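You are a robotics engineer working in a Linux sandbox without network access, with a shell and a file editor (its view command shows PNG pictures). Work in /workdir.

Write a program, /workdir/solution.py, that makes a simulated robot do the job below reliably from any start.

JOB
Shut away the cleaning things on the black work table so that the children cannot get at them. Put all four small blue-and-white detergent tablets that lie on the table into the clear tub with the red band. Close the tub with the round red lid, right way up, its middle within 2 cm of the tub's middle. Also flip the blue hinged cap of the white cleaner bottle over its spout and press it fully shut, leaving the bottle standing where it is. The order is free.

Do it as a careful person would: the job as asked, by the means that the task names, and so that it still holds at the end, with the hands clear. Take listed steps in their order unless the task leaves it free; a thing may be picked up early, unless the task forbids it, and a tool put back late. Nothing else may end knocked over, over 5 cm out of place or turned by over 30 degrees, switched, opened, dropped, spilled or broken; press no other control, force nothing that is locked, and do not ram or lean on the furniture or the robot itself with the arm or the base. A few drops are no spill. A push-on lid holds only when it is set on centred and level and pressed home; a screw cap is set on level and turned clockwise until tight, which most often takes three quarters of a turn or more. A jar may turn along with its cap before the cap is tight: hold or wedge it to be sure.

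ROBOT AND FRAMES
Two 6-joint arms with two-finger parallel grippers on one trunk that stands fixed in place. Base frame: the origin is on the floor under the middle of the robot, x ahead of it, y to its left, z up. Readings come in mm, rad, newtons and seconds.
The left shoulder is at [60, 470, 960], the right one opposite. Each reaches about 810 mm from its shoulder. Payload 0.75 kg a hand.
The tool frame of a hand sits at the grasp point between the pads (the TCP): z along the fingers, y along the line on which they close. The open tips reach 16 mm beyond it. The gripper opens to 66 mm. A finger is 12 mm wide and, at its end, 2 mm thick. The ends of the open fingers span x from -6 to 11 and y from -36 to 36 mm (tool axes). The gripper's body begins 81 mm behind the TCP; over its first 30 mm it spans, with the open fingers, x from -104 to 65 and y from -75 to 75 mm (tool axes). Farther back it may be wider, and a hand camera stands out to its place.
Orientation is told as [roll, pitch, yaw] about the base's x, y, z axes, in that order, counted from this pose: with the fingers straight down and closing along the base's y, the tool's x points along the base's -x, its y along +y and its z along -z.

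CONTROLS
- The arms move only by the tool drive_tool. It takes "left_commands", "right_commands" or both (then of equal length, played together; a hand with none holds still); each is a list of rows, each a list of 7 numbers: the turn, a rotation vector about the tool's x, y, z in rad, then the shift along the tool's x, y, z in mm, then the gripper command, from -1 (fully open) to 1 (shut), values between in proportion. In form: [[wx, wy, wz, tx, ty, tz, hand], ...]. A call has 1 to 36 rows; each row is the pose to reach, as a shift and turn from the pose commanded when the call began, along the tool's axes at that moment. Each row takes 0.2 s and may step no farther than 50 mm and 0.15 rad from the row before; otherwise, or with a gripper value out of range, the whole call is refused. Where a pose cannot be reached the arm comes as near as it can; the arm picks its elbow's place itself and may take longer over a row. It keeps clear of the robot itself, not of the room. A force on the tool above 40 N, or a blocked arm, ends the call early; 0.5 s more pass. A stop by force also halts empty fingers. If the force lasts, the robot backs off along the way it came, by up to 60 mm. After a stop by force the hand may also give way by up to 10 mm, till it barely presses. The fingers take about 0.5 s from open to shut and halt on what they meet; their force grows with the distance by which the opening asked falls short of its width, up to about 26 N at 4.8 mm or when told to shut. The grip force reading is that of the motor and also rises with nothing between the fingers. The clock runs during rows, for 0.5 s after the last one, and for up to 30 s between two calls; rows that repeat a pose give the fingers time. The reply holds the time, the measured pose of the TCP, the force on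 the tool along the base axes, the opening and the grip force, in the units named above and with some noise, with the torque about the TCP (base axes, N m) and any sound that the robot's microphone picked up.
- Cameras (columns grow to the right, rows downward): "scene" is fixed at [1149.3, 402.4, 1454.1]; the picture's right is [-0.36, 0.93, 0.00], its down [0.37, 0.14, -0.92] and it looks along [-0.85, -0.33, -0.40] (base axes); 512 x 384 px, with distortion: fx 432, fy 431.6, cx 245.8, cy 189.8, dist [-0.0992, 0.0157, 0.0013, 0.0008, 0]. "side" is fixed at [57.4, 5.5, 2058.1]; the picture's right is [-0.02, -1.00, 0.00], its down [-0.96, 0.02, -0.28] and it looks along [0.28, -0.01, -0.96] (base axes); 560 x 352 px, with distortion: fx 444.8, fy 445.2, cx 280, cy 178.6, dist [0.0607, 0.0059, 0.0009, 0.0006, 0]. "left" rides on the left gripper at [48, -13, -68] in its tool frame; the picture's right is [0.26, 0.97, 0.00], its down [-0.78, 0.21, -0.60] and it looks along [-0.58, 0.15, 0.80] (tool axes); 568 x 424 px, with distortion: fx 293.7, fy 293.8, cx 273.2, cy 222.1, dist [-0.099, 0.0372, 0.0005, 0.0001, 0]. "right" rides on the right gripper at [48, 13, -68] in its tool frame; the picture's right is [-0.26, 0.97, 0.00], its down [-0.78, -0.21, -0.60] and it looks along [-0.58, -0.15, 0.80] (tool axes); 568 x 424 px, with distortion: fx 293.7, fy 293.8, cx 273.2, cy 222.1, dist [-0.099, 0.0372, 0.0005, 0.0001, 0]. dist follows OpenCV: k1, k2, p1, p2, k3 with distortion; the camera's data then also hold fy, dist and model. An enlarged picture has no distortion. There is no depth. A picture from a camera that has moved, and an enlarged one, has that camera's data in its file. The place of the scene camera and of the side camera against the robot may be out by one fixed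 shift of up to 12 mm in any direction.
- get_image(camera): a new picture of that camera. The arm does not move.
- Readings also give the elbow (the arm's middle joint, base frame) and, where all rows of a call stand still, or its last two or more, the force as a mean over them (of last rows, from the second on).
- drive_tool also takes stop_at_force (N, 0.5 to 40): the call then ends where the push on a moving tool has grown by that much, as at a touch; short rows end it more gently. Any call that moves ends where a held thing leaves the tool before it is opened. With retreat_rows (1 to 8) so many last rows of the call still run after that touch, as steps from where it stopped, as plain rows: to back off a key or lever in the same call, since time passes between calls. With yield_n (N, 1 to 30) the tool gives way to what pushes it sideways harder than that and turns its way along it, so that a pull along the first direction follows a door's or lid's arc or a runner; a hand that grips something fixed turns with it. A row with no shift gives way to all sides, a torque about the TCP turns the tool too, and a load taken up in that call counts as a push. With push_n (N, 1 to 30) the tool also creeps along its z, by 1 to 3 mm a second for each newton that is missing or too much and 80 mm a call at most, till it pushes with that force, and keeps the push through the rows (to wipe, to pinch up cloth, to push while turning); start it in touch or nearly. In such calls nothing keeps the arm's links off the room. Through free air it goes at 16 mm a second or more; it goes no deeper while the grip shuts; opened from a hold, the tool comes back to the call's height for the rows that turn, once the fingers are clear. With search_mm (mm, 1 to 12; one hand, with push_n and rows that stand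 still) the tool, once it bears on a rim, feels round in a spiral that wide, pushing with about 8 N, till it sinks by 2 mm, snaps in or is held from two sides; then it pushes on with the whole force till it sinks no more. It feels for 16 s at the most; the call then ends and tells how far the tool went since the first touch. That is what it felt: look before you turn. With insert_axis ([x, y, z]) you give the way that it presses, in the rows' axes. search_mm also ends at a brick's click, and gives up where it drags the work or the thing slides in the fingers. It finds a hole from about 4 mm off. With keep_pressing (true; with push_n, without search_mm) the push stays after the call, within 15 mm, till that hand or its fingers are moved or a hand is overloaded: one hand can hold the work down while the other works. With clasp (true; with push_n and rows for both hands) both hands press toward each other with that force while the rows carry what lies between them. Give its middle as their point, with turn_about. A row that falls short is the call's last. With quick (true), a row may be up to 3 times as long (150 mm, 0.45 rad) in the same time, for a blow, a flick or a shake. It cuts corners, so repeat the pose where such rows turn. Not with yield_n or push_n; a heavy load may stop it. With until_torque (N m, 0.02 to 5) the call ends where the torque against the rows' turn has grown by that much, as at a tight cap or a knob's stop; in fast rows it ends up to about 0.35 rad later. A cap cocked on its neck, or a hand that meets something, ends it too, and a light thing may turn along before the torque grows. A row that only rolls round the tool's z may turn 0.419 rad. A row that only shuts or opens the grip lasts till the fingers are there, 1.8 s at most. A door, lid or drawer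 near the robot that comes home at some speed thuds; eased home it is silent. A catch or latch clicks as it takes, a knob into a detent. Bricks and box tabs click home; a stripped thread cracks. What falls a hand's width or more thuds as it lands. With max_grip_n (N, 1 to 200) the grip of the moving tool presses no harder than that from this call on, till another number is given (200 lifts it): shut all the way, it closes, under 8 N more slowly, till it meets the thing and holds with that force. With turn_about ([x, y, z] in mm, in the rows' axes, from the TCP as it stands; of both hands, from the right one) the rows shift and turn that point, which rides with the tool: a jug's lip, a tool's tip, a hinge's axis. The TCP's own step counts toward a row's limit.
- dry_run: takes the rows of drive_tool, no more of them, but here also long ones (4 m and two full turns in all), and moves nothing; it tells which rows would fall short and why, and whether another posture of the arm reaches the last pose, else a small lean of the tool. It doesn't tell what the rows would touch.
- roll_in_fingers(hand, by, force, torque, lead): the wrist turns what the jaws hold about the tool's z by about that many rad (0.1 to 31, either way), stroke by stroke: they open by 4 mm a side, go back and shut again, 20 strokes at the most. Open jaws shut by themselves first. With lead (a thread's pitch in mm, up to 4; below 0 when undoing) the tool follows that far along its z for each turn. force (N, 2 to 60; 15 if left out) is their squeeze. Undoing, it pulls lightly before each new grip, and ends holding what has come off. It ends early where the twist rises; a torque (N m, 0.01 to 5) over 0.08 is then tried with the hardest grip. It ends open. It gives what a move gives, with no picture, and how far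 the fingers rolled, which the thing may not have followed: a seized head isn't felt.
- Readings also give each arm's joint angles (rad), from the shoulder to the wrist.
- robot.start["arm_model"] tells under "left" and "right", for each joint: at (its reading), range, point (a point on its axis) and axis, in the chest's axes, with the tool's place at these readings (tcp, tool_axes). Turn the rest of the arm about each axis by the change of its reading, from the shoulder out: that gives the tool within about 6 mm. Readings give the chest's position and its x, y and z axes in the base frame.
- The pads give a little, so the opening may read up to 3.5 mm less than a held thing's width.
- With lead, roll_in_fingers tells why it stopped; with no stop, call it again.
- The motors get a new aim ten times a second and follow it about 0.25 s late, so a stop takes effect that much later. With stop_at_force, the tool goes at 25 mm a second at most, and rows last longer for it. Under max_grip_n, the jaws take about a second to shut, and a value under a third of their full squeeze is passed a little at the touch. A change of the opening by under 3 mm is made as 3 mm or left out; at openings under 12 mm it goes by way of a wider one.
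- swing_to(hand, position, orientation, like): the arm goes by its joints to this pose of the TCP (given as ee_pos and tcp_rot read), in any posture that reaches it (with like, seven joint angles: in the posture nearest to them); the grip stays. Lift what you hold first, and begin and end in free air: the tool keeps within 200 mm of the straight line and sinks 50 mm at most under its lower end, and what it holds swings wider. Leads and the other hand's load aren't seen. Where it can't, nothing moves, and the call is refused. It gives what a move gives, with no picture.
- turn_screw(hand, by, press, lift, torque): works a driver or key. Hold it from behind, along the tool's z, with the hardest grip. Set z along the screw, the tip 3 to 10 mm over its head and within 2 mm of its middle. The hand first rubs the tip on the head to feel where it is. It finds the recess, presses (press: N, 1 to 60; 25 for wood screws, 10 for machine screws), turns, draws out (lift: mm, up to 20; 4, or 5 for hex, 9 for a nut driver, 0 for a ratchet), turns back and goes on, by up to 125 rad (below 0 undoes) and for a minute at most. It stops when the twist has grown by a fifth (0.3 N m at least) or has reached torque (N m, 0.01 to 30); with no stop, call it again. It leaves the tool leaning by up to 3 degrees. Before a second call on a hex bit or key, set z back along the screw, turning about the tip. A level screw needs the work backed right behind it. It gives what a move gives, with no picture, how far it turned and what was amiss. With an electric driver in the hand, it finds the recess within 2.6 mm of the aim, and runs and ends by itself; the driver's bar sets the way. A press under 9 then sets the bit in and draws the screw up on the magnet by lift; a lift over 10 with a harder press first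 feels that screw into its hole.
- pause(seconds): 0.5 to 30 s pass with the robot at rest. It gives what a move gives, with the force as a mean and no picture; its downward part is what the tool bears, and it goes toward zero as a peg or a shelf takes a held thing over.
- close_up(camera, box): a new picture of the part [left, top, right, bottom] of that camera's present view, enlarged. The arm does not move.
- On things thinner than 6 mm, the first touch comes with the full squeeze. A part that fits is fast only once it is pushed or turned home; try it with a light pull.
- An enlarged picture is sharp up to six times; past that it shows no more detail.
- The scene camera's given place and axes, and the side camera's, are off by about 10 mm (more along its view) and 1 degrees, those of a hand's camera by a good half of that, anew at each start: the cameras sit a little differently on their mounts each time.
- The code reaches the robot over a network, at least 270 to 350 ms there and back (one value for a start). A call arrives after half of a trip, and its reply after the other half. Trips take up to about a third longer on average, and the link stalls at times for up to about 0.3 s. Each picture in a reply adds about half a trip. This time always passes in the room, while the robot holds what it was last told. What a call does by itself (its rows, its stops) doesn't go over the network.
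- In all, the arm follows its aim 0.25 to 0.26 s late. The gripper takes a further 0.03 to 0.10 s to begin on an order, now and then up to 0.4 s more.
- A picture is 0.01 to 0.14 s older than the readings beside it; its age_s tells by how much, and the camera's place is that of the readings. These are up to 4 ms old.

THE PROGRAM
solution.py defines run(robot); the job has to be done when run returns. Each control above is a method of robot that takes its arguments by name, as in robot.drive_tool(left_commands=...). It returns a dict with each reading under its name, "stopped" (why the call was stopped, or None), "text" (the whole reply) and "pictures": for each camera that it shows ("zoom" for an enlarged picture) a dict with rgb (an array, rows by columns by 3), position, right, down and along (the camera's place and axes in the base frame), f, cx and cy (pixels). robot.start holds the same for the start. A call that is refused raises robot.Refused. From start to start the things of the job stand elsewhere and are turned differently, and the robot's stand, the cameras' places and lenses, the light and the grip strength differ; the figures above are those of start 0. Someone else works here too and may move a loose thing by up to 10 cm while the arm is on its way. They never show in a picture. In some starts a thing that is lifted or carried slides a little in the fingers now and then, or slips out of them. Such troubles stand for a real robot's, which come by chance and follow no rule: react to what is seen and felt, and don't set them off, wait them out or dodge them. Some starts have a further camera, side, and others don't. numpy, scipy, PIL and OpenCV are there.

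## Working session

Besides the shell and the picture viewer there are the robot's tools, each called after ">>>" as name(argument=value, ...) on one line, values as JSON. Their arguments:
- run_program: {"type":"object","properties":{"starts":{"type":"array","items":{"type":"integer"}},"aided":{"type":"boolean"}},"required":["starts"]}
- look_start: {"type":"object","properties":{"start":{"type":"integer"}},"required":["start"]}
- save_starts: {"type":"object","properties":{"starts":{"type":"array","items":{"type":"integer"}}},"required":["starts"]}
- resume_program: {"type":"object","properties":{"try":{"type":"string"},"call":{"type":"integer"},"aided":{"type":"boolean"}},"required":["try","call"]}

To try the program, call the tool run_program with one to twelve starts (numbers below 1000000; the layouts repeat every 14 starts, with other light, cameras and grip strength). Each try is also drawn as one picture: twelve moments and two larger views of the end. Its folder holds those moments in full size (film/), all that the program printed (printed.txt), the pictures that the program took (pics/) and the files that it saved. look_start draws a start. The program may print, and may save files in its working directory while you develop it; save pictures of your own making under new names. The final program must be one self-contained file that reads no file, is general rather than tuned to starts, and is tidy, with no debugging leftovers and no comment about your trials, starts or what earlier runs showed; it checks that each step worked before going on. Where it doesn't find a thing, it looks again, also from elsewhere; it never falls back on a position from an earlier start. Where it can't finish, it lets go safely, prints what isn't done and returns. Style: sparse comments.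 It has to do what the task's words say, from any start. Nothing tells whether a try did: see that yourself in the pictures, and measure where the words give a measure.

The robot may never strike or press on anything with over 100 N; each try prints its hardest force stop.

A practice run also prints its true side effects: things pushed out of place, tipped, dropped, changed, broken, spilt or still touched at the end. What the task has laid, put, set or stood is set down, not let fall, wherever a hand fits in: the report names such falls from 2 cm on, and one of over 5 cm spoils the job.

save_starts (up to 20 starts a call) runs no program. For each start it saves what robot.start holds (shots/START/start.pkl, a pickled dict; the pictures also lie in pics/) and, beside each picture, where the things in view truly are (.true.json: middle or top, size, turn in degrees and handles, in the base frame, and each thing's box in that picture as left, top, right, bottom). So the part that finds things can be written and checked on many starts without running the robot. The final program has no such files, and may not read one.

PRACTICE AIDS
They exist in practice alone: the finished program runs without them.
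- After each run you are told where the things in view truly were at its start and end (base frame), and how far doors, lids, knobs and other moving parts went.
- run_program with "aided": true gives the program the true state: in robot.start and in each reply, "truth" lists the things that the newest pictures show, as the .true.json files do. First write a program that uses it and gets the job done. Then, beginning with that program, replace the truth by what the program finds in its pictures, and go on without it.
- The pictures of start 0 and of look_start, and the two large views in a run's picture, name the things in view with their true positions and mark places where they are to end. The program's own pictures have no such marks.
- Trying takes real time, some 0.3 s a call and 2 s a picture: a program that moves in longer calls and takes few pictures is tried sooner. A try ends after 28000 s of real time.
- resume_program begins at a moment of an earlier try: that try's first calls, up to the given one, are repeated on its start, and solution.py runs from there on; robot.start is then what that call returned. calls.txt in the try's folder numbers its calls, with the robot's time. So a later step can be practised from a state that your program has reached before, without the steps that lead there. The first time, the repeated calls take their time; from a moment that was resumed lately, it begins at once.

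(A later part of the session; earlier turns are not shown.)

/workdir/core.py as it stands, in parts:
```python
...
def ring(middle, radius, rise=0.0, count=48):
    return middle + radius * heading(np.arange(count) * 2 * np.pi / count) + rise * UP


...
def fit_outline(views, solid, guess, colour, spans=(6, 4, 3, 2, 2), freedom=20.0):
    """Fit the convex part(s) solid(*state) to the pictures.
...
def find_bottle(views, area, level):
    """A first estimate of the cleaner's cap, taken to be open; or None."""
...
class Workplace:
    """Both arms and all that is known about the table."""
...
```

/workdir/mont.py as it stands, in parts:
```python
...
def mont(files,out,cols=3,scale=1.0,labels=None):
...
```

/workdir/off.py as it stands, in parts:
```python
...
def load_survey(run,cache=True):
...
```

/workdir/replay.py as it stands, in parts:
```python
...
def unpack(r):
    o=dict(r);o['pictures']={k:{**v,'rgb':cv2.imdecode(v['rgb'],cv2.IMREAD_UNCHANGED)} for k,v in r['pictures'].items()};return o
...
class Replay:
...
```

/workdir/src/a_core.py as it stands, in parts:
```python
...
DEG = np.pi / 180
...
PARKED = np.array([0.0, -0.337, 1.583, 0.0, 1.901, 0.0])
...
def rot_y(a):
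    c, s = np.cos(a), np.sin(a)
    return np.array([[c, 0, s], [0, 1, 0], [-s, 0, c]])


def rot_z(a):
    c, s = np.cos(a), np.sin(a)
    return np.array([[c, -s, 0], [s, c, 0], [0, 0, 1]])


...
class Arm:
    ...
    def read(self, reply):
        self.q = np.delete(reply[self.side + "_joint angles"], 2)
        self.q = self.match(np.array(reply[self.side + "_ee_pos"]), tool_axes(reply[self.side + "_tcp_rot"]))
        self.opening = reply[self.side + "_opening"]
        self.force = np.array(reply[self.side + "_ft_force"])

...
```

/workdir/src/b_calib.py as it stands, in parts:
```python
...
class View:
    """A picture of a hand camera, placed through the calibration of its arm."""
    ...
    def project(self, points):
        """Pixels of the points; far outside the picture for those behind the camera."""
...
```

```bash
cd /workdir && cat src/d_plan.py; cat hooks/exp1.py; cat hooks/rec.py; cat replay.py off.py build.py mont.py
```

```text
# ---------------------------------------------------------------- keeping clear

STAND_TOP = 845.0
DRAWN_IN = np.array([0.0, -0.3, 1.25, 0.0, 1.95, 0.0])
SIGHT = np.array([0.03, -0.3, 0.953])


def upright(arm, q):
    """Whether the posture keeps away from the singular ones."""
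    wrist = arm.chain(q)[0][1]
    return np.hypot(wrist[0], wrist[1]) > 130 and abs(q[4]) > 0.3 and abs(q[3]) < 2.7


def box_points(low, high, step):
    """Points on the faces of a box."""
    axes = [np.linspace(a, b, int(np.ceil((b - a) / step)) + 1) for a, b in zip(low, high)]
    grid = np.stack(np.meshgrid(*axes), -1).reshape(-1, 3)
    return grid[((grid == low) | (grid == high)).any(1)]


def finger_points():
    levels = []
    for z in (16, 10, 3, -5, -13, -21, -28, -35, -43, -50, -58):
        low, high = ([np.interp(-z, -corners[:, 2], corners[:, k]) for k in (0, 1)]
                     for corners in (FINGER[0::4], FINGER[3::4]))
        levels += [(x, y, z) for x in np.linspace(low[0], high[0], 3) for y in (low[1], high[1])]
    return np.array(levels)


FINGER_POINTS = finger_points()
BODY_POINTS = np.vstack([box_points((-21, -75, -100), (21, 75, -72), 15),
                         box_points((-108, -26, -137), (-55, 26, -94), 18),
                         box_points((28, -32, -100), (68, 32, -62), 16)])


def hand_points(opening):
    finger = FINGER_POINTS + [0, opening / 2, 0]
    return np.vstack([finger, finger * [1, -1, 1], BODY_POINTS])


class Block:
    """An upright prism over a rectangle grown by a radius, or just its wall."""

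    def __init__(self, foot, height, radius, half=(0, 0), yaw=0.0, wall=None):
        self.foot, self.top, self.radius, self.half, self.wall = foot, foot[2] + height, radius, half, wall
        self.axes = rot_z(yaw)[:, :2]

    def beside(self, points):
        outside = np.maximum(np.abs((points - self.foot) @ self.axes) - self.half, 0)
        distance = np.hypot(outside[..., 0], outside[..., 1]) - self.radius
        return distance if self.wall is None else np.abs(distance) - self.wall


class Patch:
    """An upright prism over the marked cells of a map."""

    def __init__(self, top, grid, marked):
        self.top, self.origin, self.step = top, grid[0, 0, :2], grid[1, 0, 0] - grid[0, 0, 0]
        self.distance = np.pad(ndimage.distance_transform_edt(~marked) * self.step, 1, constant_values=1e3)

    def beside(self, points):
        cell = np.rint((points[..., :2] - self.origin) / self.step).astype(int) + 1
        return self.distance[tuple(np.moveaxis(np.clip(cell, 0, np.subtract(self.distance.shape, 1)), -1, 0))]


def clearance(obstacles, points, radii=0.0):
    """The least gap between the points (last but one axis) and the obstacles."""
    gaps = [(np.maximum(thing.beside(points), points[..., 2] - thing.top) - radii).min(-1) for thing in obstacles]
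    return np.min(gaps, axis=0)


def lift_needed(obstacles, points, margin):
    """How far the points (last but one axis) must be raised to keep the margin."""
    return np.max([np.where(thing.beside(points) < margin, thing.top + margin - points[..., 2], -np.inf).max(-1)
                   for thing in obstacles], axis=0)


def arm_spheres(arm, q):
    """A coarse shape of the whole arm: middles and radii. The first ten are the links."""
    (elbow, wrist, tcp), axes = arm.skeleton(q)
    side = arm.opening / 2
    hand = [(0, 45, -86), (0, -45, -86), (-80, 0, -115), (50, 0, -80), (0, side + 12, -42), (0, -side - 12, -42),
            (0, side + 4, -4), (0, -side - 4, -4)]
    middles = np.vstack([np.linspace(elbow, wrist, 7), tcp + np.outer((-180, -155, -130), axes[:, 2]),
                         tcp + hand @ axes.T, np.linspace(arm.shoulder, elbow, 5)])
    return middles, np.repeat([38, 38, 44, 34, 33, 20, 48], [10, 2, 1, 1, 2, 2, 5])


class Workplace:
    """Both arms and all that is known about the table."""

    AREA = np.array([150.0, -500.0]), np.array([780.0, 620.0])

    def __init__(self, robot):
        self.arms = self.left, self.right = Arm(robot, "left"), Arm(robot, "right")
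        self.left.other, self.right.other = self.right, self.left
        self.level = self.edge = self.inward = self.tub = self.lid = self.cap = None
        self.tablets, self.packed, self.clutter = [], [], []

    def survey(self):
        views = []
        for arm in self.arms:
            for q in SURVEY:
                if not arm.travel([q], rest=2):
                    raise Failure("the %s arm was stopped while looking round" % arm.side)
                views.append(arm.look())
            arm.travel([PARKED])
        points = calibrate(self.arms, views)
        self.level, points = level_table(self.arms, views, points)
        self.edge, self.inward = find_edge(views, points, self.level)
        self.tub, self.lid, self.cap = (find(views, self.AREA, self.level) for find in (find_tub, find_lid, find_bottle))
        self.tablets = find_tablets(views, self.AREA, self.level)[:4]
        known = [block for blocks in self.things().values() for block in blocks]
        for top, grid, solid in find_clutter(views, ((150, -700), (900, 800)), self.level):
            solid = solid & ((grid - self.edge) @ self.inward > 10)
            for block in known:
                solid &= block.beside(grid) > 12 + 0.4 * (block.top - self.level)
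            if solid.any():
                self.clutter.append(Patch(top, grid, solid))

    def things(self):
        things = {"tablets": [Block(t.foot, t.size[2], 0, t.size[:2] / 2, t.yaw) for t in self.tablets]}
        if self.tub is not None:
            things["tub"] = [Block(self.tub, TUB_HEIGHT, TUB_RIM)]
        if self.lid is not None:
            things["lid"] = [Block(self.lid, 20, LID_RADIUS)]
        if self.cap is not None:
            foot = np.r_[self.cap.top[:2], self.level]
            things["bottle"] = [Block(foot, CAP_HEIGHT - 25, 23, (0, 18), self.cap.yaw)]
            things["cap"] = [Block(foot + 18 * heading(self.cap.yaw), CAP_HEIGHT + 45, 22, (20, 0), self.cap.yaw)]
        return things

    def obstacles(self, *left_out):
        things = self.things()
        things["table"] = [Block(self.edge + 1000 * self.inward, 0, 0, (1000, 2000), azimuth(self.inward))]
        things["stand"] = [Block(np.zeros(3), STAND_TOP, 1e4)]
        things["clutter"] = self.clutter
        return [block for name, blocks in things.items() if name not in left_out for block in blocks]

    def gap(self, arm, q, obstacles, opening=None):
        """The least gap between the arm, with its load, and the obstacles or the other arm."""
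        tcp, axes = arm.pose(q)
        hand = tcp + np.vstack([hand_points(arm.opening if opening is None else opening), arm.load]) @ axes.T
        (mine, radii), (theirs, their_radii) = arm_spheres(arm, q), arm_spheres(arm.other, arm.other.q)
        apart = np.linalg.norm(mine[:, None] - theirs, axis=2) - radii[:, None] - their_radii
        base = Block(arm.shoulder, 40, 60)
        return min(clearance([*obstacles, base], np.vstack([mine[:10], hand]), np.r_[radii[:10], np.zeros(len(hand))]),
                   apart.min())

    def route(self, arm, goal, margin=22):
        """Joint waypoints to the goal, by way of drawn-in postures if need be; or None."""
        obstacles, start = self.obstacles(), arm.q
        need = min(margin, *(self.gap(arm, q, obstacles) - 1 for q in (start, goal)))

        def free(a, b):
            steps = np.linspace(a, b, int(np.abs((b - a) * [3, 3, 2, 1, 1.2, 0.6]).max() / 0.1) + 2)
            return all(self.gap(arm, q, obstacles) > need for q in steps[1:])

        def drawn_in(q, share):
            return q + share * (DRAWN_IN - q) * [0, 1, 1, 0, 1, 0]

        shares = (0, 0.12, 0.25, 0.45, 0.7, 1)
        outs = [s for s in shares if free(start, drawn_in(start, s))]
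        ins = [s for s in shares if free(drawn_in(goal, s), goal)]
        for a, b in sorted(itertools.product(outs, ins), key=lambda pair: sum(pair) + max(pair)):
            if free(drawn_in(start, a), drawn_in(goal, b)):
                return [drawn_in(start, a)] * (a > 0) + [drawn_in(goal, b)] * (b > 0) + [goal]
        return None

    def move(self, arm, goal):
        route = self.route(arm, goal)
        if route is None:
            raise Failure("the %s arm has no free way" % arm.side)
        if not arm.travel(route, rest=1):
            raise Failure("the %s arm was stopped on its way" % arm.side)

    def look_at(self, arm, target, distance, directions=(-UP,), ignore=()):
        """One picture of the target per direction, seen along it as nearly as the arm can."""
        tcp, axes = arm.pose()
        eye, frame = arm.camera(arm.q)
        lens, sight = (eye - tcp) @ axes - TIP, axes.T @ frame @ SIGHT
        obstacles, screens = self.obstacles(), self.obstacles("table", "clutter", "tablets", *ignore)
        options = []
        for turn, tilt, roll in itertools.product(range(-75, 76, 25), range(0, 91, 15), range(-165, 180, 30)):
            axes = hand_rot(azimuth(target - arm.shoulder) + turn * DEG, tilt * DEG, roll * DEG)
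            ray = axes @ sight
            q = arm.solve(target - distance * ray - axes @ lens, axes, slack=2)
            if q is not None and upright(arm, q):
                options.append((q, ray))
        views, rays = [], []
        for direction in directions:
            def cost(option):
                q, ray = option
                return (0.25 * np.abs(q - arm.q).sum() + 3 * np.linalg.norm(ray - direction / np.linalg.norm(direction))
                        + sum(3 * max(0, 0.4 - np.linalg.norm(ray - used)) / 0.4 for used in rays))

            for q, ray in sorted(options, key=cost):
                line = target - np.outer(np.linspace(40, distance, 20), ray)
                if clearance(screens, line) > 12 and self.gap(arm, q, obstacles) > 25 and self.route(arm, q):
                    self.move(arm, q)
                    views.append(arm.look())
                    rays.append(ray)
                    break
        return views
def run(robot):
    robot = Rec(robot)
    try:
        w = Workplace(robot); w.survey()
        print('survey', w.level, w.tub, w.lid, w.cap, len(w.tablets))
        arm = w.right
        c = w.cap.top + 20 * heading(w.cap.yaw)
        vs = w.look_at(arm, c, 150, [np.array(d, float) for d in ((0, 1, -.1), (1, 0.3, -.3), (0.3, 0.3, -1))], ignore=('cap', 'bottle'))
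        v = vs[-1]; u = v.project(c)
        w.move(arm, PARKED)
        arm = w.left
        vs = w.look_at(arm, c, 170, [np.array(d, float) for d in ((0, -1, 0), (-.5, -1, -.3))], ignore=('cap', 'bottle'))
        log = []
        for tip, az, tilt in (((380, 250, 1020), -35, 5), ((560, 260, 1080), -25, 30)):
            q = arm.solve(np.array(tip, float), hand_rot(az * DEG, tilt * DEG, 0))
            w.move(arm, q)
            d = np.array([1, 1, -1, 1, 1, 1]) * DEG * [.4, 1, 1, .6, .6, .6]
            for k in [*np.arange(0, 2.6, .25), 2.5, 2.5, *np.arange(2.25, -2.6, -.25), 'p', 'p', *np.arange(-2.25, 1.1, .25), 'p', 0, -1, 0, 1, -2, 2, 0]:
                if k == 'p': r = robot.pause(seconds=5); arm.read(r)
                else: arm.send([q + k * d])
                log.append((robot.last['time'], arm.command.copy(), arm.q.copy(), arm.force.copy()))
        _pk.dump(log, open('hy.pkl', 'wb'))
        w.move(arm, PARKED)
    finally:
        robot.save()
import pickle as _pk, time as _tm


class Rec:
    def __init__(s, robot):
        s.r = robot; s.Refused = robot.Refused; s.start = robot.start; s.log = [('start', {}, s.pack(robot.start))]; s.last = robot.start

    def pack(s, r):
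        o = dict(r)
        o['pictures'] = {k: {**v, 'rgb': cv2.imencode('.png', np.ascontiguousarray(v['rgb']))[1]} for k, v in r.get('pictures', {}).items()}
        return o

    def __getattr__(s, name):
        def call(**kw):
            r = getattr(s.r, name)(**kw)
            s.log.append((name, kw, s.pack(r))); s.last = r
            return r
        return call

    def save(s):
        _pk.dump(s.log, open('rec.pkl', 'wb'))
import pickle,cv2,numpy as np
def unpack(r):
    o=dict(r);o['pictures']={k:{**v,'rgb':cv2.imdecode(v['rgb'],cv2.IMREAD_UNCHANGED)} for k,v in r['pictures'].items()};return o
class Done(Exception): pass
class Replay:
    class Refused(Exception): pass
    def __init__(s,run):
        s.log=pickle.load(open(run+'/rec.pkl','rb'));s.start=unpack(s.log[0][2]);s.n=0;s.last=s.start
    def __getattr__(s,name):
        def call(**kw):
            s.n+=1
            if s.n>=len(s.log) or s.log[s.n][0]!=name: raise Done(s.n)
            s.last=unpack(s.log[s.n][2]);return s.last
        return call
"""offline helpers: survey replay"""
import importlib,pickle,os,time,sys
import numpy as np, cv2
import core
from core import *
from replay import *
np.set_printoptions(linewidth=200,suppress=True,precision=2)
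def load_survey(run,cache=True):
    R=Replay(run);arms=[Arm(R,s) for s in('left','right')];views=[];truth={}
    for name,kw,r in R.log:
        for t in r.get('truth',[]):
            if any(w in t['name'] for w in('deterg','lid','clean')) or True: truth[(t['name'],tuple(t.get('centre',t.get('top',[]))))]=t
        if name=='drive_tool':
            for a in arms: a.read(r)
        if name=='get_image' and len(views)<20:
            a=arms[kw['camera']=='right'];views.append(View(a,unpack(r)['pictures'][a.side]))
    views=[v for v in views if v.q[1]>-.7]
    f=run+'/cal.pkl'
    if cache and os.path.exists(f):
        e,z,pts=pickle.load(open(f,'rb'))
        for a,x in zip(arms,e): a.set_errors(x)
        for v in views: v.place()
    else:
        t=time.time();pts=calibrate(arms,views);z,pts=level_table(arms,views,pts)
        pickle.dump(([a.errors for a in arms],z,pts),open(f,'wb'));print('cal time',round(time.time()-t,1))
    return arms,views,z,pts,list(truth.values())
if __name__=='__main__':
    for run in sys.argv[1:]:
        arms,views,z,pts,truth=load_survey(run,False)
        print(run,'z',round(z,1),len(pts),(abs(pts[:,2]-z)<1.5).sum())
        for a in arms: e=a.errors;print('  ',e[:6]/DEG,e[6:9],e[9:12]/DEG,e[12:15],e[15:]/DEG)
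"""python3 build.py [hook]  -> solution.py"""
import sys,glob
parts=[open(f).read().rstrip('\n') for f in sorted(glob.glob('src/*.py'))]
txt='\n\n\n'.join(p.lstrip('\n') for p in parts)+'\n'
open('core.py','w').write(txt)
if len(sys.argv)>1:
    txt+='\n\n'+open('hooks/rec.py').read()+'\n\n'+open(f'hooks/{sys.argv[1]}.py').read()
open('solution.py','w').write(txt)
compile(txt,'solution.py','exec')
print(len(txt.splitlines()),'lines')
import sys,cv2,numpy as np
def mont(files,out,cols=3,scale=1.0,labels=None):
    ims=[cv2.imread(f) if isinstance(f,str) else f for f in files]
    ims=[cv2.resize(i,None,fx=scale,fy=scale,interpolation=cv2.INTER_AREA if scale<1 else cv2.INTER_CUBIC) for i in ims]
    h=max(i.shape[0] for i in ims);w=max(i.shape[1] for i in ims)
    rows=(len(ims)+cols-1)//cols
    M=np.zeros((rows*h,cols*w,3),np.uint8)
    for k,i in enumerate(ims):
        M[k//cols*h:k//cols*h+i.shape[0],k%cols*w:k%cols*w+i.shape[1]]=i
        lab=labels[k] if labels else (files[k].split('/')[-1][:-4] if isinstance(files[k],str) else str(k))
        cv2.putText(M,lab,(k%cols*w+4,k//cols*h+16),0,0.5,(0,0,0),3)
        cv2.putText(M,lab,(k%cols*w+4,k//cols*h+16),0,0.5,(0,255,255),1)
    cv2.imwrite(out,M)
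if __name__=='__main__':
    mont(sys.argv[4:],sys.argv[1],int(sys.argv[2]),float(sys.argv[3]))
```

```bash
cd /workdir && ls runs/010_start14 runs/010_start14/pics | head -60; A=$(ls runs/010_start14/pics/*.png | tail -5); B=$(ls runs/010_start17/pics/*.png | tail -5); python3 mont.py v/cap.png 3 1.0 $A $(echo $B | cut -d' ' -f1)
```

```text
runs/010_start14:
calls.txt
film
film.png
hy.pkl
pics
printed.txt
rec.pkl
solution.py

runs/010_start14/pics:
000_left.json
000_left.png
000_right.json
000_right.png
000_scene.json
000_scene.png
000_side.json
000_side.png
002_left.json
002_left.png
005_left.json
005_left.png
007_left.json
007_left.png
010_left.json
010_left.png
012_left.json
012_left.png
015_left.json
015_left.png
019_left.json
019_left.png
021_left.json
021_left.png
024_left.json
024_left.png
026_left.json
026_left.png
030_right.json
030_right.png
033_right.json
033_right.png
035_right.json
035_right.png
038_right.json
038_right.png
040_right.json
040_right.png
043_right.json
043_right.png
047_right.json
047_right.png
049_right.json
049_right.png
052_right.json
052_right.png
054_right.json
054_right.png
059_right.json
```

View /workdir/v/cap.png

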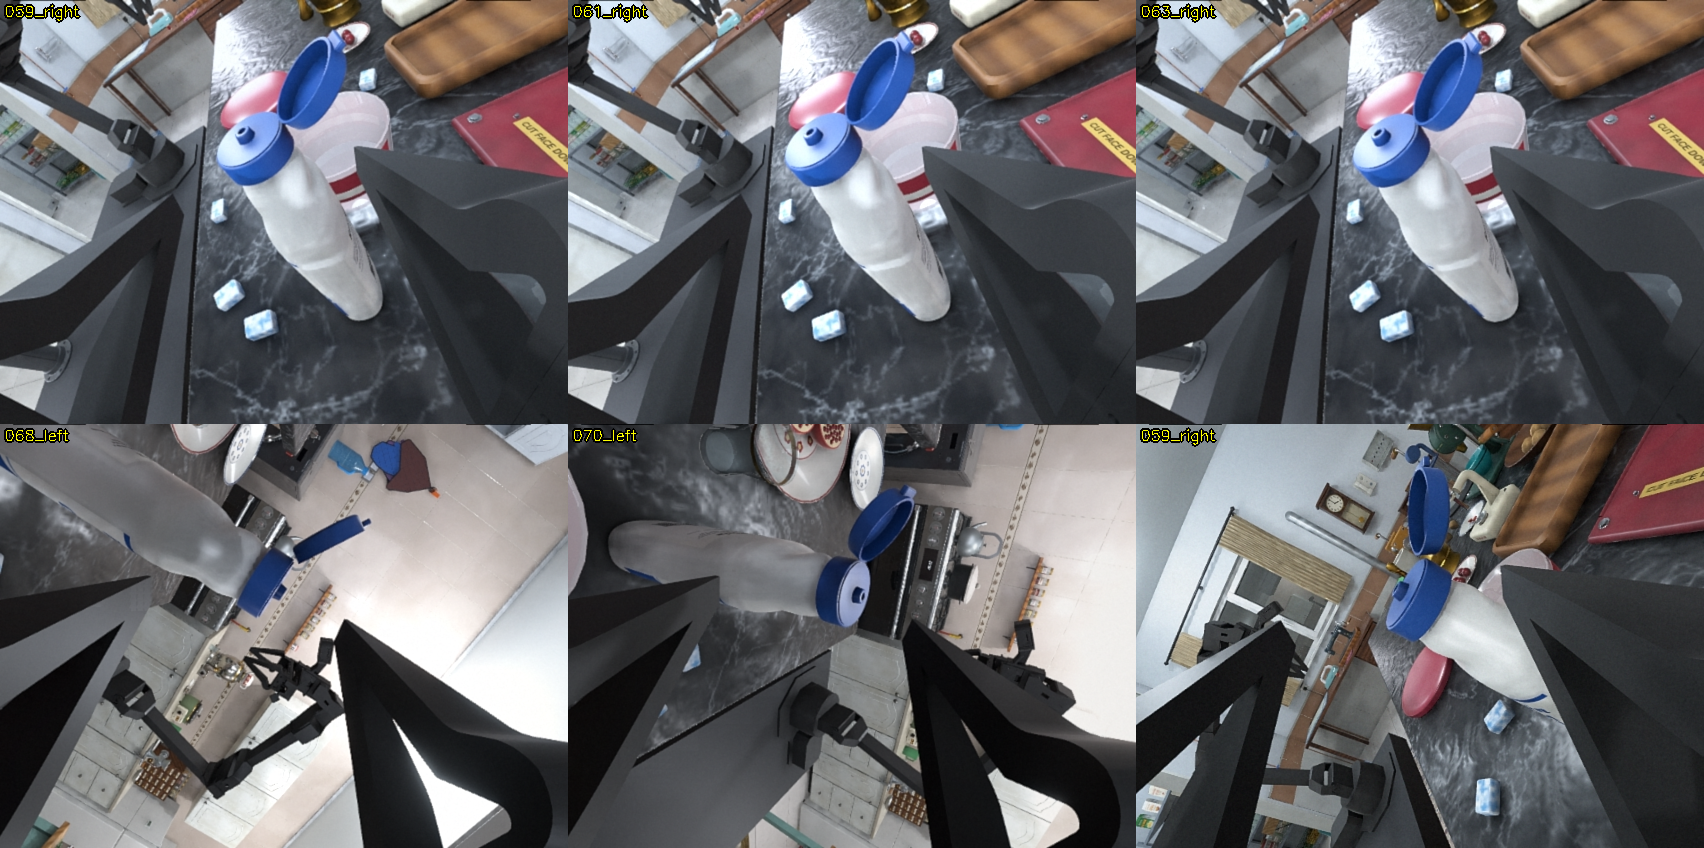

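```bash
cd /workdir && cat > t.py <<'E'
import cv2,glob
from mont import mont
ims=[]
for f,(x,y) in (('runs/010_start14/pics/059_right.png',(290,110)),('runs/010_start14/pics/068_left.png',(305,140)),('runs/010_start14/pics/070_left.png',(295,135)),('runs/010_start17/pics/059_right.png',(280,130))):
    i=cv2.imread(f)[y-95:y+95,x-95:x+95];ims.append(i)
for f in sorted(glob.glob('runs/010_start17/pics/*.png'))[-4:]:
    ims.append(cv2.imread(f)[40:230,190:380])
mont(ims,'v/cap2.png',4,2.3)
E
python3 t.py; cat > t2.py <<'E'
import pickle,numpy as np
np.set_printoptions(linewidth=200,suppress=True,precision=2)
L=pickle.load(open('runs/010_start14/hy.pkl','rb'))
n=len(L)//2
for part in (L[:n],):
    c0=part[0][1]
    for t,c,q,f in part: print(round(t,1),np.degrees(c-c0)[1].round(2),np.degrees(q-c0),np.degrees(q-c),f)
E
python3 t2.py
```

```text
129.9 0.0 [ 0.52  1.72 -0.25 -0.25 -0.06  0.34] [ 0.52  1.72 -0.25 -0.25 -0.06  0.34] [11.7 -9.3  2.3]
130.9 0.25 [ 0.51  1.7  -0.22 -0.27 -0.01  0.5 ] [ 0.41  1.45  0.03 -0.42 -0.16  0.35] [ 4.8 -3.  -3.2]
132.0 0.5 [ 0.55  1.62 -0.21 -0.21  0.29  0.52] [ 0.35  1.12  0.29 -0.51 -0.01  0.22] [-3.7  2.3 -8. ]
133.0 0.75 [ 0.57  1.61 -0.51 -0.15  0.38  0.53] [ 0.27  0.86  0.24 -0.6  -0.07  0.08] [-4.9  4.6 -5.6]
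134.0 1.0 [ 0.59  1.6  -0.57 -0.15  0.39  0.54] [ 0.19  0.6   0.43 -0.75 -0.21 -0.06] [-3.3  3.9 -7. ]
135.1 1.25 [ 0.69  1.61 -0.95 -0.02  0.84  1.12] [ 0.19  0.36  0.3  -0.77  0.09  0.37] [-6.7  6.4 -5.8]
136.1 1.5 [ 0.71  1.59 -1.11  0.21  0.96  1.11] [ 0.11  0.09  0.39 -0.69  0.06  0.21] [-8.4  7.  -6.7]
137.1 1.75 [ 0.74  1.63 -1.29  0.39  0.99  1.11] [ 0.04 -0.12  0.46 -0.66 -0.06  0.06] [-10.    7.2  -5.3]
138.2 2.0 [ 0.9   1.91 -1.73  0.54  1.21  1.35] [ 0.1  -0.09  0.27 -0.66  0.01  0.15] [-11.    9.9  -5.8]
139.2 2.25 [ 0.86  2.06 -2.01  0.89  1.45  1.26] [-0.04 -0.19  0.24 -0.46  0.1  -0.09] [-11.1   8.7  -6.1]
140.2 2.5 [ 1.02  2.13 -2.01  0.94  1.39  1.41] [ 0.02 -0.37  0.49 -0.56 -0.11 -0.09] [-9.2  8.1 -4.1]
141.2 2.5 [ 1.03  2.16 -2.08  0.94  1.42  1.43] [ 0.03 -0.34  0.42 -0.56 -0.08 -0.07] [-8.7  6.5 -3.8]
142.3 2.5 [ 1.06  2.18 -2.12  0.94  1.45  1.45] [ 0.06 -0.32  0.38 -0.56 -0.05 -0.05] [-7.7  7.3 -2.6]
143.3 2.25 [ 1.07  2.12 -2.04  0.94  1.31  1.46] [ 0.17 -0.13  0.21 -0.41 -0.04  0.11] [-3.9  3.5  0.4]
144.3 2.0 [ 0.97  2.21 -2.15  1.01  1.45  1.24] [ 0.17  0.21 -0.15 -0.19  0.25  0.04] [-4.6  3.3 -1.6]
145.4 1.75 [ 0.96  2.23 -2.05  0.89  1.44  1.25] [ 0.26  0.48 -0.3  -0.16  0.39  0.2 ] [ 4.9 -4.9  5.1]
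146.4 1.5 [ 0.85  2.22 -2.01  0.9   1.4   1.14] [ 0.25  0.72 -0.51 -0.    0.5   0.24] [-1.3  0.2 -0.7]
147.4 1.25 [ 0.74  2.2  -1.72  0.67  1.14  1.06] [ 0.24  0.95 -0.47 -0.08  0.39  0.31] [ 7.7 -6.6  5.1]
148.5 1.0 [ 0.59  2.12 -1.44  0.62  1.04  0.92] [ 0.19  1.12 -0.44  0.02  0.44  0.32] [ 8.8 -7.8  4.2]
149.5 0.75 [ 0.62  2.2  -1.19  0.3   0.82  0.61] [ 0.32  1.45 -0.44 -0.15  0.37  0.16] [12.2 -9.2  4. ]
150.6 0.5 [ 0.54  2.11 -1.02  0.13  0.74  0.56] [ 0.34  1.61 -0.52 -0.17  0.44  0.26] [10.7 -8.2  2.9]
151.6 0.25 [ 0.52  2.01 -0.72 -0.05  0.59  0.56] [ 0.42  1.76 -0.47 -0.2   0.44  0.41] [ 13.2 -10.1   3.9]
152.6 0.0 [ 0.51  1.79 -0.55 -0.39  0.47  0.55] [ 0.51  1.79 -0.55 -0.39  0.47  0.55] [ 13.4 -10.7   4.9]
153.7 -0.25 [ 0.33  1.51 -0.2  -0.38  0.39  0.38] [ 0.43  1.76 -0.45 -0.23  0.54  0.53] [13.  -9.9  5.4]
154.7 -0.5 [ 0.21  1.03  0.33 -0.65  0.04  0.26] [ 0.41  1.53 -0.17 -0.35  0.34  0.56] [13.6 -9.8  4.1]
155.7 -0.75 [ 0.02  1.03  0.3  -0.64  0.07  0.07] [ 0.32  1.78 -0.45 -0.19  0.52  0.52] [ 12.6 -10.8   2.1]
156.8 -1.0 [ 0.02  0.8   0.43 -0.89 -0.1  -0.4 ] [ 0.42  1.8  -0.57 -0.29  0.5   0.2 ] [ 12.7 -10.    3.9]
157.8 -1.25 [-0.2   0.52  0.66 -0.87 -0.1  -0.62] [ 0.3   1.77 -0.59 -0.12  0.65  0.13] [ 12.1 -10.    4.7]
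158.8 -1.5 [-0.21  0.16  1.21 -1.2  -0.66 -0.6 ] [ 0.39  1.66 -0.29 -0.3   0.24  0.3 ] [ 12.8 -10.3   4.4]
159.8 -1.75 [-0.45 -0.09  1.36 -1.19 -0.57 -0.74] [ 0.25  1.66 -0.39 -0.14  0.48  0.31] [12.6 -9.2  3.7]
160.9 -2.0 [-0.51 -0.56  2.02 -1.46 -1.07 -0.83] [ 0.29  1.44  0.02 -0.26  0.13  0.37] [12.2 -9.7  3.9]
161.9 -2.25 [-0.63 -0.53  1.95 -1.46 -1.02 -0.85] [ 0.27  1.72 -0.3  -0.11  0.33  0.5 ] [10.5 -8.5  1.4]
162.9 -2.5 [-0.74 -0.99  2.35 -1.68 -1.3  -1.41] [ 0.26  1.51 -0.15 -0.18  0.2   0.09] [ 12.3 -10.4   4.1]
168.8 -2.5 [-0.84 -1.19  2.6  -1.66 -1.47 -1.5 ] [ 0.16  1.31  0.1  -0.16  0.03 -0.  ] [10.2 -8.1  2.6]
174.6 -2.5 [-0.91 -1.33  2.65 -1.65 -1.49 -1.57] [ 0.09  1.17  0.15 -0.15  0.01 -0.07] [ 6.1 -2.8  0.2]
175.6 -2.25 [-0.92 -1.32  2.59 -1.65 -1.45 -1.58] [-0.02  0.93  0.34 -0.3  -0.1  -0.23] [ 1.8  0.1 -3.1]
176.6 -2.0 [-0.89 -1.4   2.51 -1.53 -1.39 -1.58] [-0.09  0.6   0.51 -0.33 -0.19 -0.38] [-3.9  3.2 -7.7]
177.7 -1.75 [-0.84 -1.34  2.27 -1.53 -1.26 -1.54] [-0.14  0.41  0.52 -0.48 -0.21 -0.49] [-5.1  4.7 -4.9]
178.7 -1.5 [-0.76 -1.35  1.86 -1.41 -0.91 -0.87] [-0.16  0.15  0.36 -0.51 -0.01  0.03] [-8.9  6.2 -6.8]
179.7 -1.25 [-0.52 -1.35  1.66 -1.31 -0.82 -0.65] [-0.02 -0.1   0.41 -0.56 -0.07  0.1 ] [-8.7  6.7 -6.4]
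180.8 -1.0 [-0.47 -1.25  1.42 -1.03 -0.54 -0.67] [-0.07 -0.25  0.42 -0.43  0.06 -0.07] [-8.8  8.  -5.6]
181.8 -0.75 [-0.32 -1.    1.25 -1.05 -0.51 -0.52] [-0.02 -0.25  0.5  -0.6  -0.06 -0.07] [-10.1   8.1  -7.4]
182.8 -0.5 [-0.18 -0.63  0.77 -0.78 -0.38 -0.38] [ 0.02 -0.13  0.27 -0.48 -0.08 -0.08] [-9.7  7.7 -6. ]
183.9 -0.25 [-0.15 -0.6   0.72 -0.78 -0.35 -0.4 ] [-0.05 -0.35  0.47 -0.63 -0.2  -0.25] [-7.4  5.9 -1.8]
184.9 0.0 [-0.16 -0.29  0.47 -0.38 -0.29 -0.43] [-0.16 -0.29  0.47 -0.38 -0.29 -0.43] [-10.3   8.8  -6. ]
185.9 0.25 [ 0.04 -0.18  0.22 -0.21 -0.07  0.25] [-0.06 -0.43  0.47 -0.36 -0.22  0.1 ] [-11.4   8.9  -6. ]
187.1 0.5 [ 0.26  0.19 -0.11 -0.05  0.14  0.32] [ 0.06 -0.31  0.39 -0.35 -0.16  0.02] [-10.7   8.3  -5.8]
188.1 0.75 [ 0.34  0.44 -0.34 -0.06  0.29  0.4 ] [ 0.04 -0.31  0.41 -0.51 -0.16 -0.05] [-9.8  8.4 -5.5]
189.1 1.0 [ 0.39  0.57 -0.56  0.15  0.5   0.53] [-0.01 -0.43  0.44 -0.45 -0.1  -0.07] [-10.2   8.4  -6.5]
194.9 1.0 [ 0.44  0.64 -0.64  0.16  0.39  0.52] [ 0.04 -0.36  0.36 -0.44 -0.21 -0.08] [-6.   5.7 -2. ]
195.9 0.0 [ 0.44  0.72 -0.54 -0.36  0.44  0.49] [ 0.44  0.72 -0.54 -0.36  0.44  0.49] [ 5.7 -6.1  4.8]
197.0 -1.0 [ 0.12  0.64  0.09 -0.89  0.29 -0.26] [ 0.52  1.64 -0.91 -0.29  0.89  0.34] [11.3 -9.3  4.9]
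198.0 0.0 [ 0.24  0.66  0.17 -0.77  0.17  0.42] [ 0.24  0.66  0.17 -0.77  0.17  0.42] [-5.1  4.8 -7.2]
199.1 1.0 [ 0.53  0.8  -0.72  0.02  0.66  0.68] [ 0.13 -0.2   0.28 -0.58  0.06  0.08] [-9.8  8.2 -5.9]
200.1 -2.0 [-0.56 -0.16  1.37 -1.46 -0.7  -0.79] [ 0.24  1.84 -0.63 -0.26  0.5   0.41] [13.1 -9.3  3.8]
201.1 2.0 [ 0.65  1.77 -1.58  0.56  0.9   1.1 ] [-0.15 -0.23  0.42 -0.64 -0.3  -0.1 ] [-10.9   7.9  -7. ]
202.2 0.0 [ 0.22  1.83 -0.56 -0.13  0.42  0.17] [ 0.22  1.83 -0.56 -0.13  0.42  0.17] [ 12.1 -10.3   5.6]
```

View /workdir/v/cap2.png

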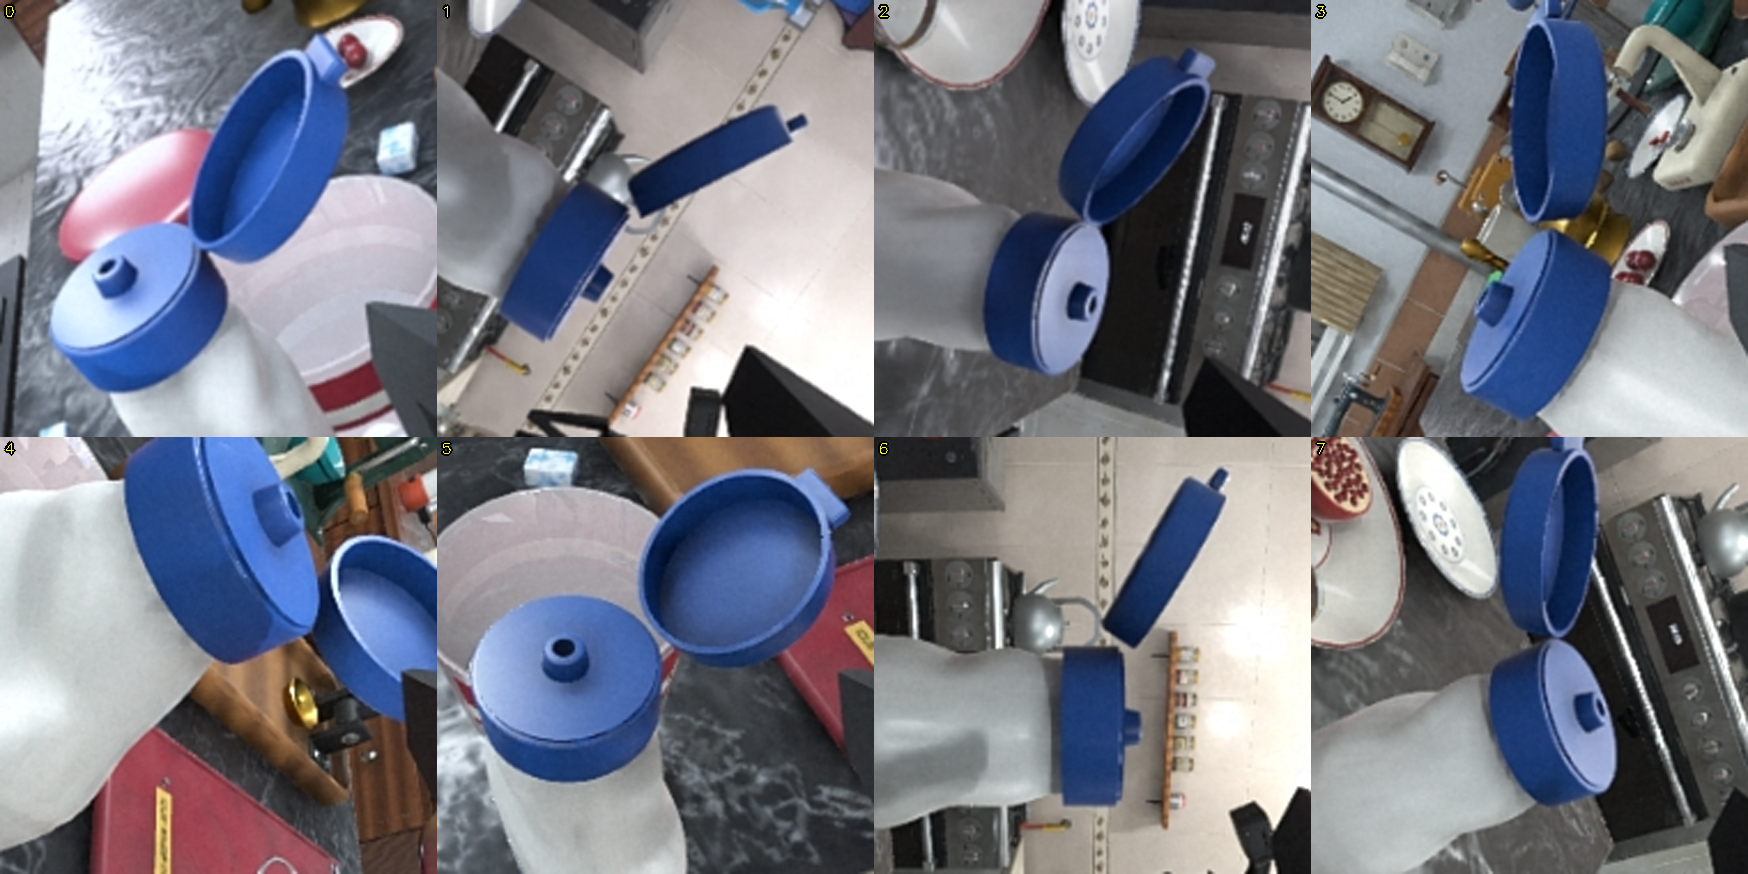

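```bash
cd /workdir && python3 build.py && cat >> off.py <<'E'

def all_views(run):
    """survey calibration plus every later hand picture"""
    arms,views,z,pts,truth=load_survey(run)
    R=Replay(run);out=[];n=0
    for a in arms: a.q=PARKED.copy()
    for i,(name,kw,r) in enumerate(R.log):
        if 'left_ee_pos' in r:
            for a in arms: a.read(r)
        if name=='get_image' and kw['camera'] in('left','right'):
            a=arms[kw['camera']=='right'];v=View(a,unpack(r)['pictures'][a.side]);v.n=i;v.truth=r.get('truth');out.append(v)
    return arms,out,z,pts,truth
E
sed -i "s/^if __name__=='__main__':/if __name__=='__main__' and len(sys.argv)>1:/" off.py
cat > t.py <<'E'
from off import *
from mont import mont
ims=[]
for run in ('runs/010_start14','runs/010_start17'):
    arms,views,z,pts,truth=all_views(run)
    cap=find_bottle(views[:20],Workplace.AREA,z)
    print(z,cap,[t for t in truth if 'clean' in t['name']][:3])
    def solid(x,y,h,arc,sw,r,bh,fr,fh,hx,hz):
        top=np.array([x,y,z+h]);R=rot_z(arc/40)
        base=np.vstack([ring(top,r),ring(top,r,-bh)])
        pivot=np.array([hx,0,hz])
        flap=np.vstack([ring(np.array([-fr,0,0]),fr),ring(np.array([-fr,0,0]),fr,fh)])@rot_y(sw/40).T+pivot
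        return base,flap@R.T+top
    g=(*cap.top[:2],205,40*cap.yaw,40*150*DEG,19.5,16,20,10,20,1)
    for vs in (views[20:],views):
        s,sup,seen=fit_outline(vs,solid,g,'blue',(8,6,4,3,2,2,1.5))
        print(s,s[3]/40/DEG,s[4]/40/DEG,sup,seen)
    for v in views[20:]:
        im=cv2.resize(v.rgb[...,::-1],None,fx=3,fy=3,interpolation=cv2.INTER_CUBIC)
        for p in solid(*s):
            for u in v.project(p): cv2.circle(im,(int(u[0]*3+1),int(u[1]*3+1)),1,(0,255,255),-1)
        c=(v.project(np.vstack(solid(*s)).mean(0))*3).astype(int)
        ims.append(cv2.getRectSubPix(im,(460,460),(int(c[0]),int(c[1]))))
mont([ims[k] for k in (0,3,4,5,6,7,8,9)],'v/cap3.png',4,0.9)
E
python3 t.py
```

```text
865 lines
cal time 5.7
930.0508149404266 Cap(top=array([ 488.  ,  -70.  , 1135.05]), yaw=np.float64(-0.05507210712063711), swing=2.6179938779914944) [{'name': 'cream cleaner flip lid', 'centre': [530.0, -70.0, 1142.0], 'handles': [[546.0, -70.0, 1155.0]], 'moves': 'turns', 'axis': [0.0, 1.0, 0.0], 'pivot': [510.0, -70.0, 1135.0], 'now': 150.0, 'shut_open': [0.0, 150.0]}, {'name': 'cream cleaner', 'centre': [490.0, -70.0, 1031.0], 'size': [80.0, 46.0, 205.0], 'yaw': -90.0, 'tilt': 0, 'foot_top_z': [928.0, 1133.0]}]
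[488.39 -71.59 205.    -0.13 105.81  19.6   14.26  19.03   9.32  19.87   3.54] -0.1823990905044418 151.56788753955237 0.8616666666666667 10.0
[488.4  -71.25 204.97   0.33 105.47  19.92  13.84  20.01   8.26  20.02   2.79] 0.47549136950538856 151.07599729978702 0.8582514226590792 32.21666666666667
cal time 6.4
930.6476670949878 Cap(top=array([ 542.  ,  -60.  , 1135.65]), yaw=np.float64(-0.031970067219198206), swing=2.6179938779914944) [{'name': 'cream cleaner flip lid', 'centre': [580.0, -70.0, 1142.0], 'handles': [[596.0, -70.0, 1155.0]], 'moves': 'turns', 'axis': [0.0, 1.0, 0.0], 'pivot': [560.0, -70.0, 1135.0], 'now': 150.0, 'shut_open': [0.0, 150.0]}, {'name': 'cream cleaner', 'centre': [540.0, -70.0, 1031.0], 'size': [80.0, 46.0, 205.0], 'yaw': -90.0, 'tilt': 0, 'foot_top_z': [928.0, 1133.0]}]
[542.32 -61.85 205.31   1.52 104.69  19.83  14.69  19.76   9.16  19.5    2.34] 2.1804949617576206 149.95279665065368 0.9175257731958762 9.7
[542.46 -61.68 205.23   1.41 104.78  19.94  14.21  19.97   8.69  19.91   2.35] 2.025979045562706 150.08632457417207 0.8924605493863238 28.516666666666666
```

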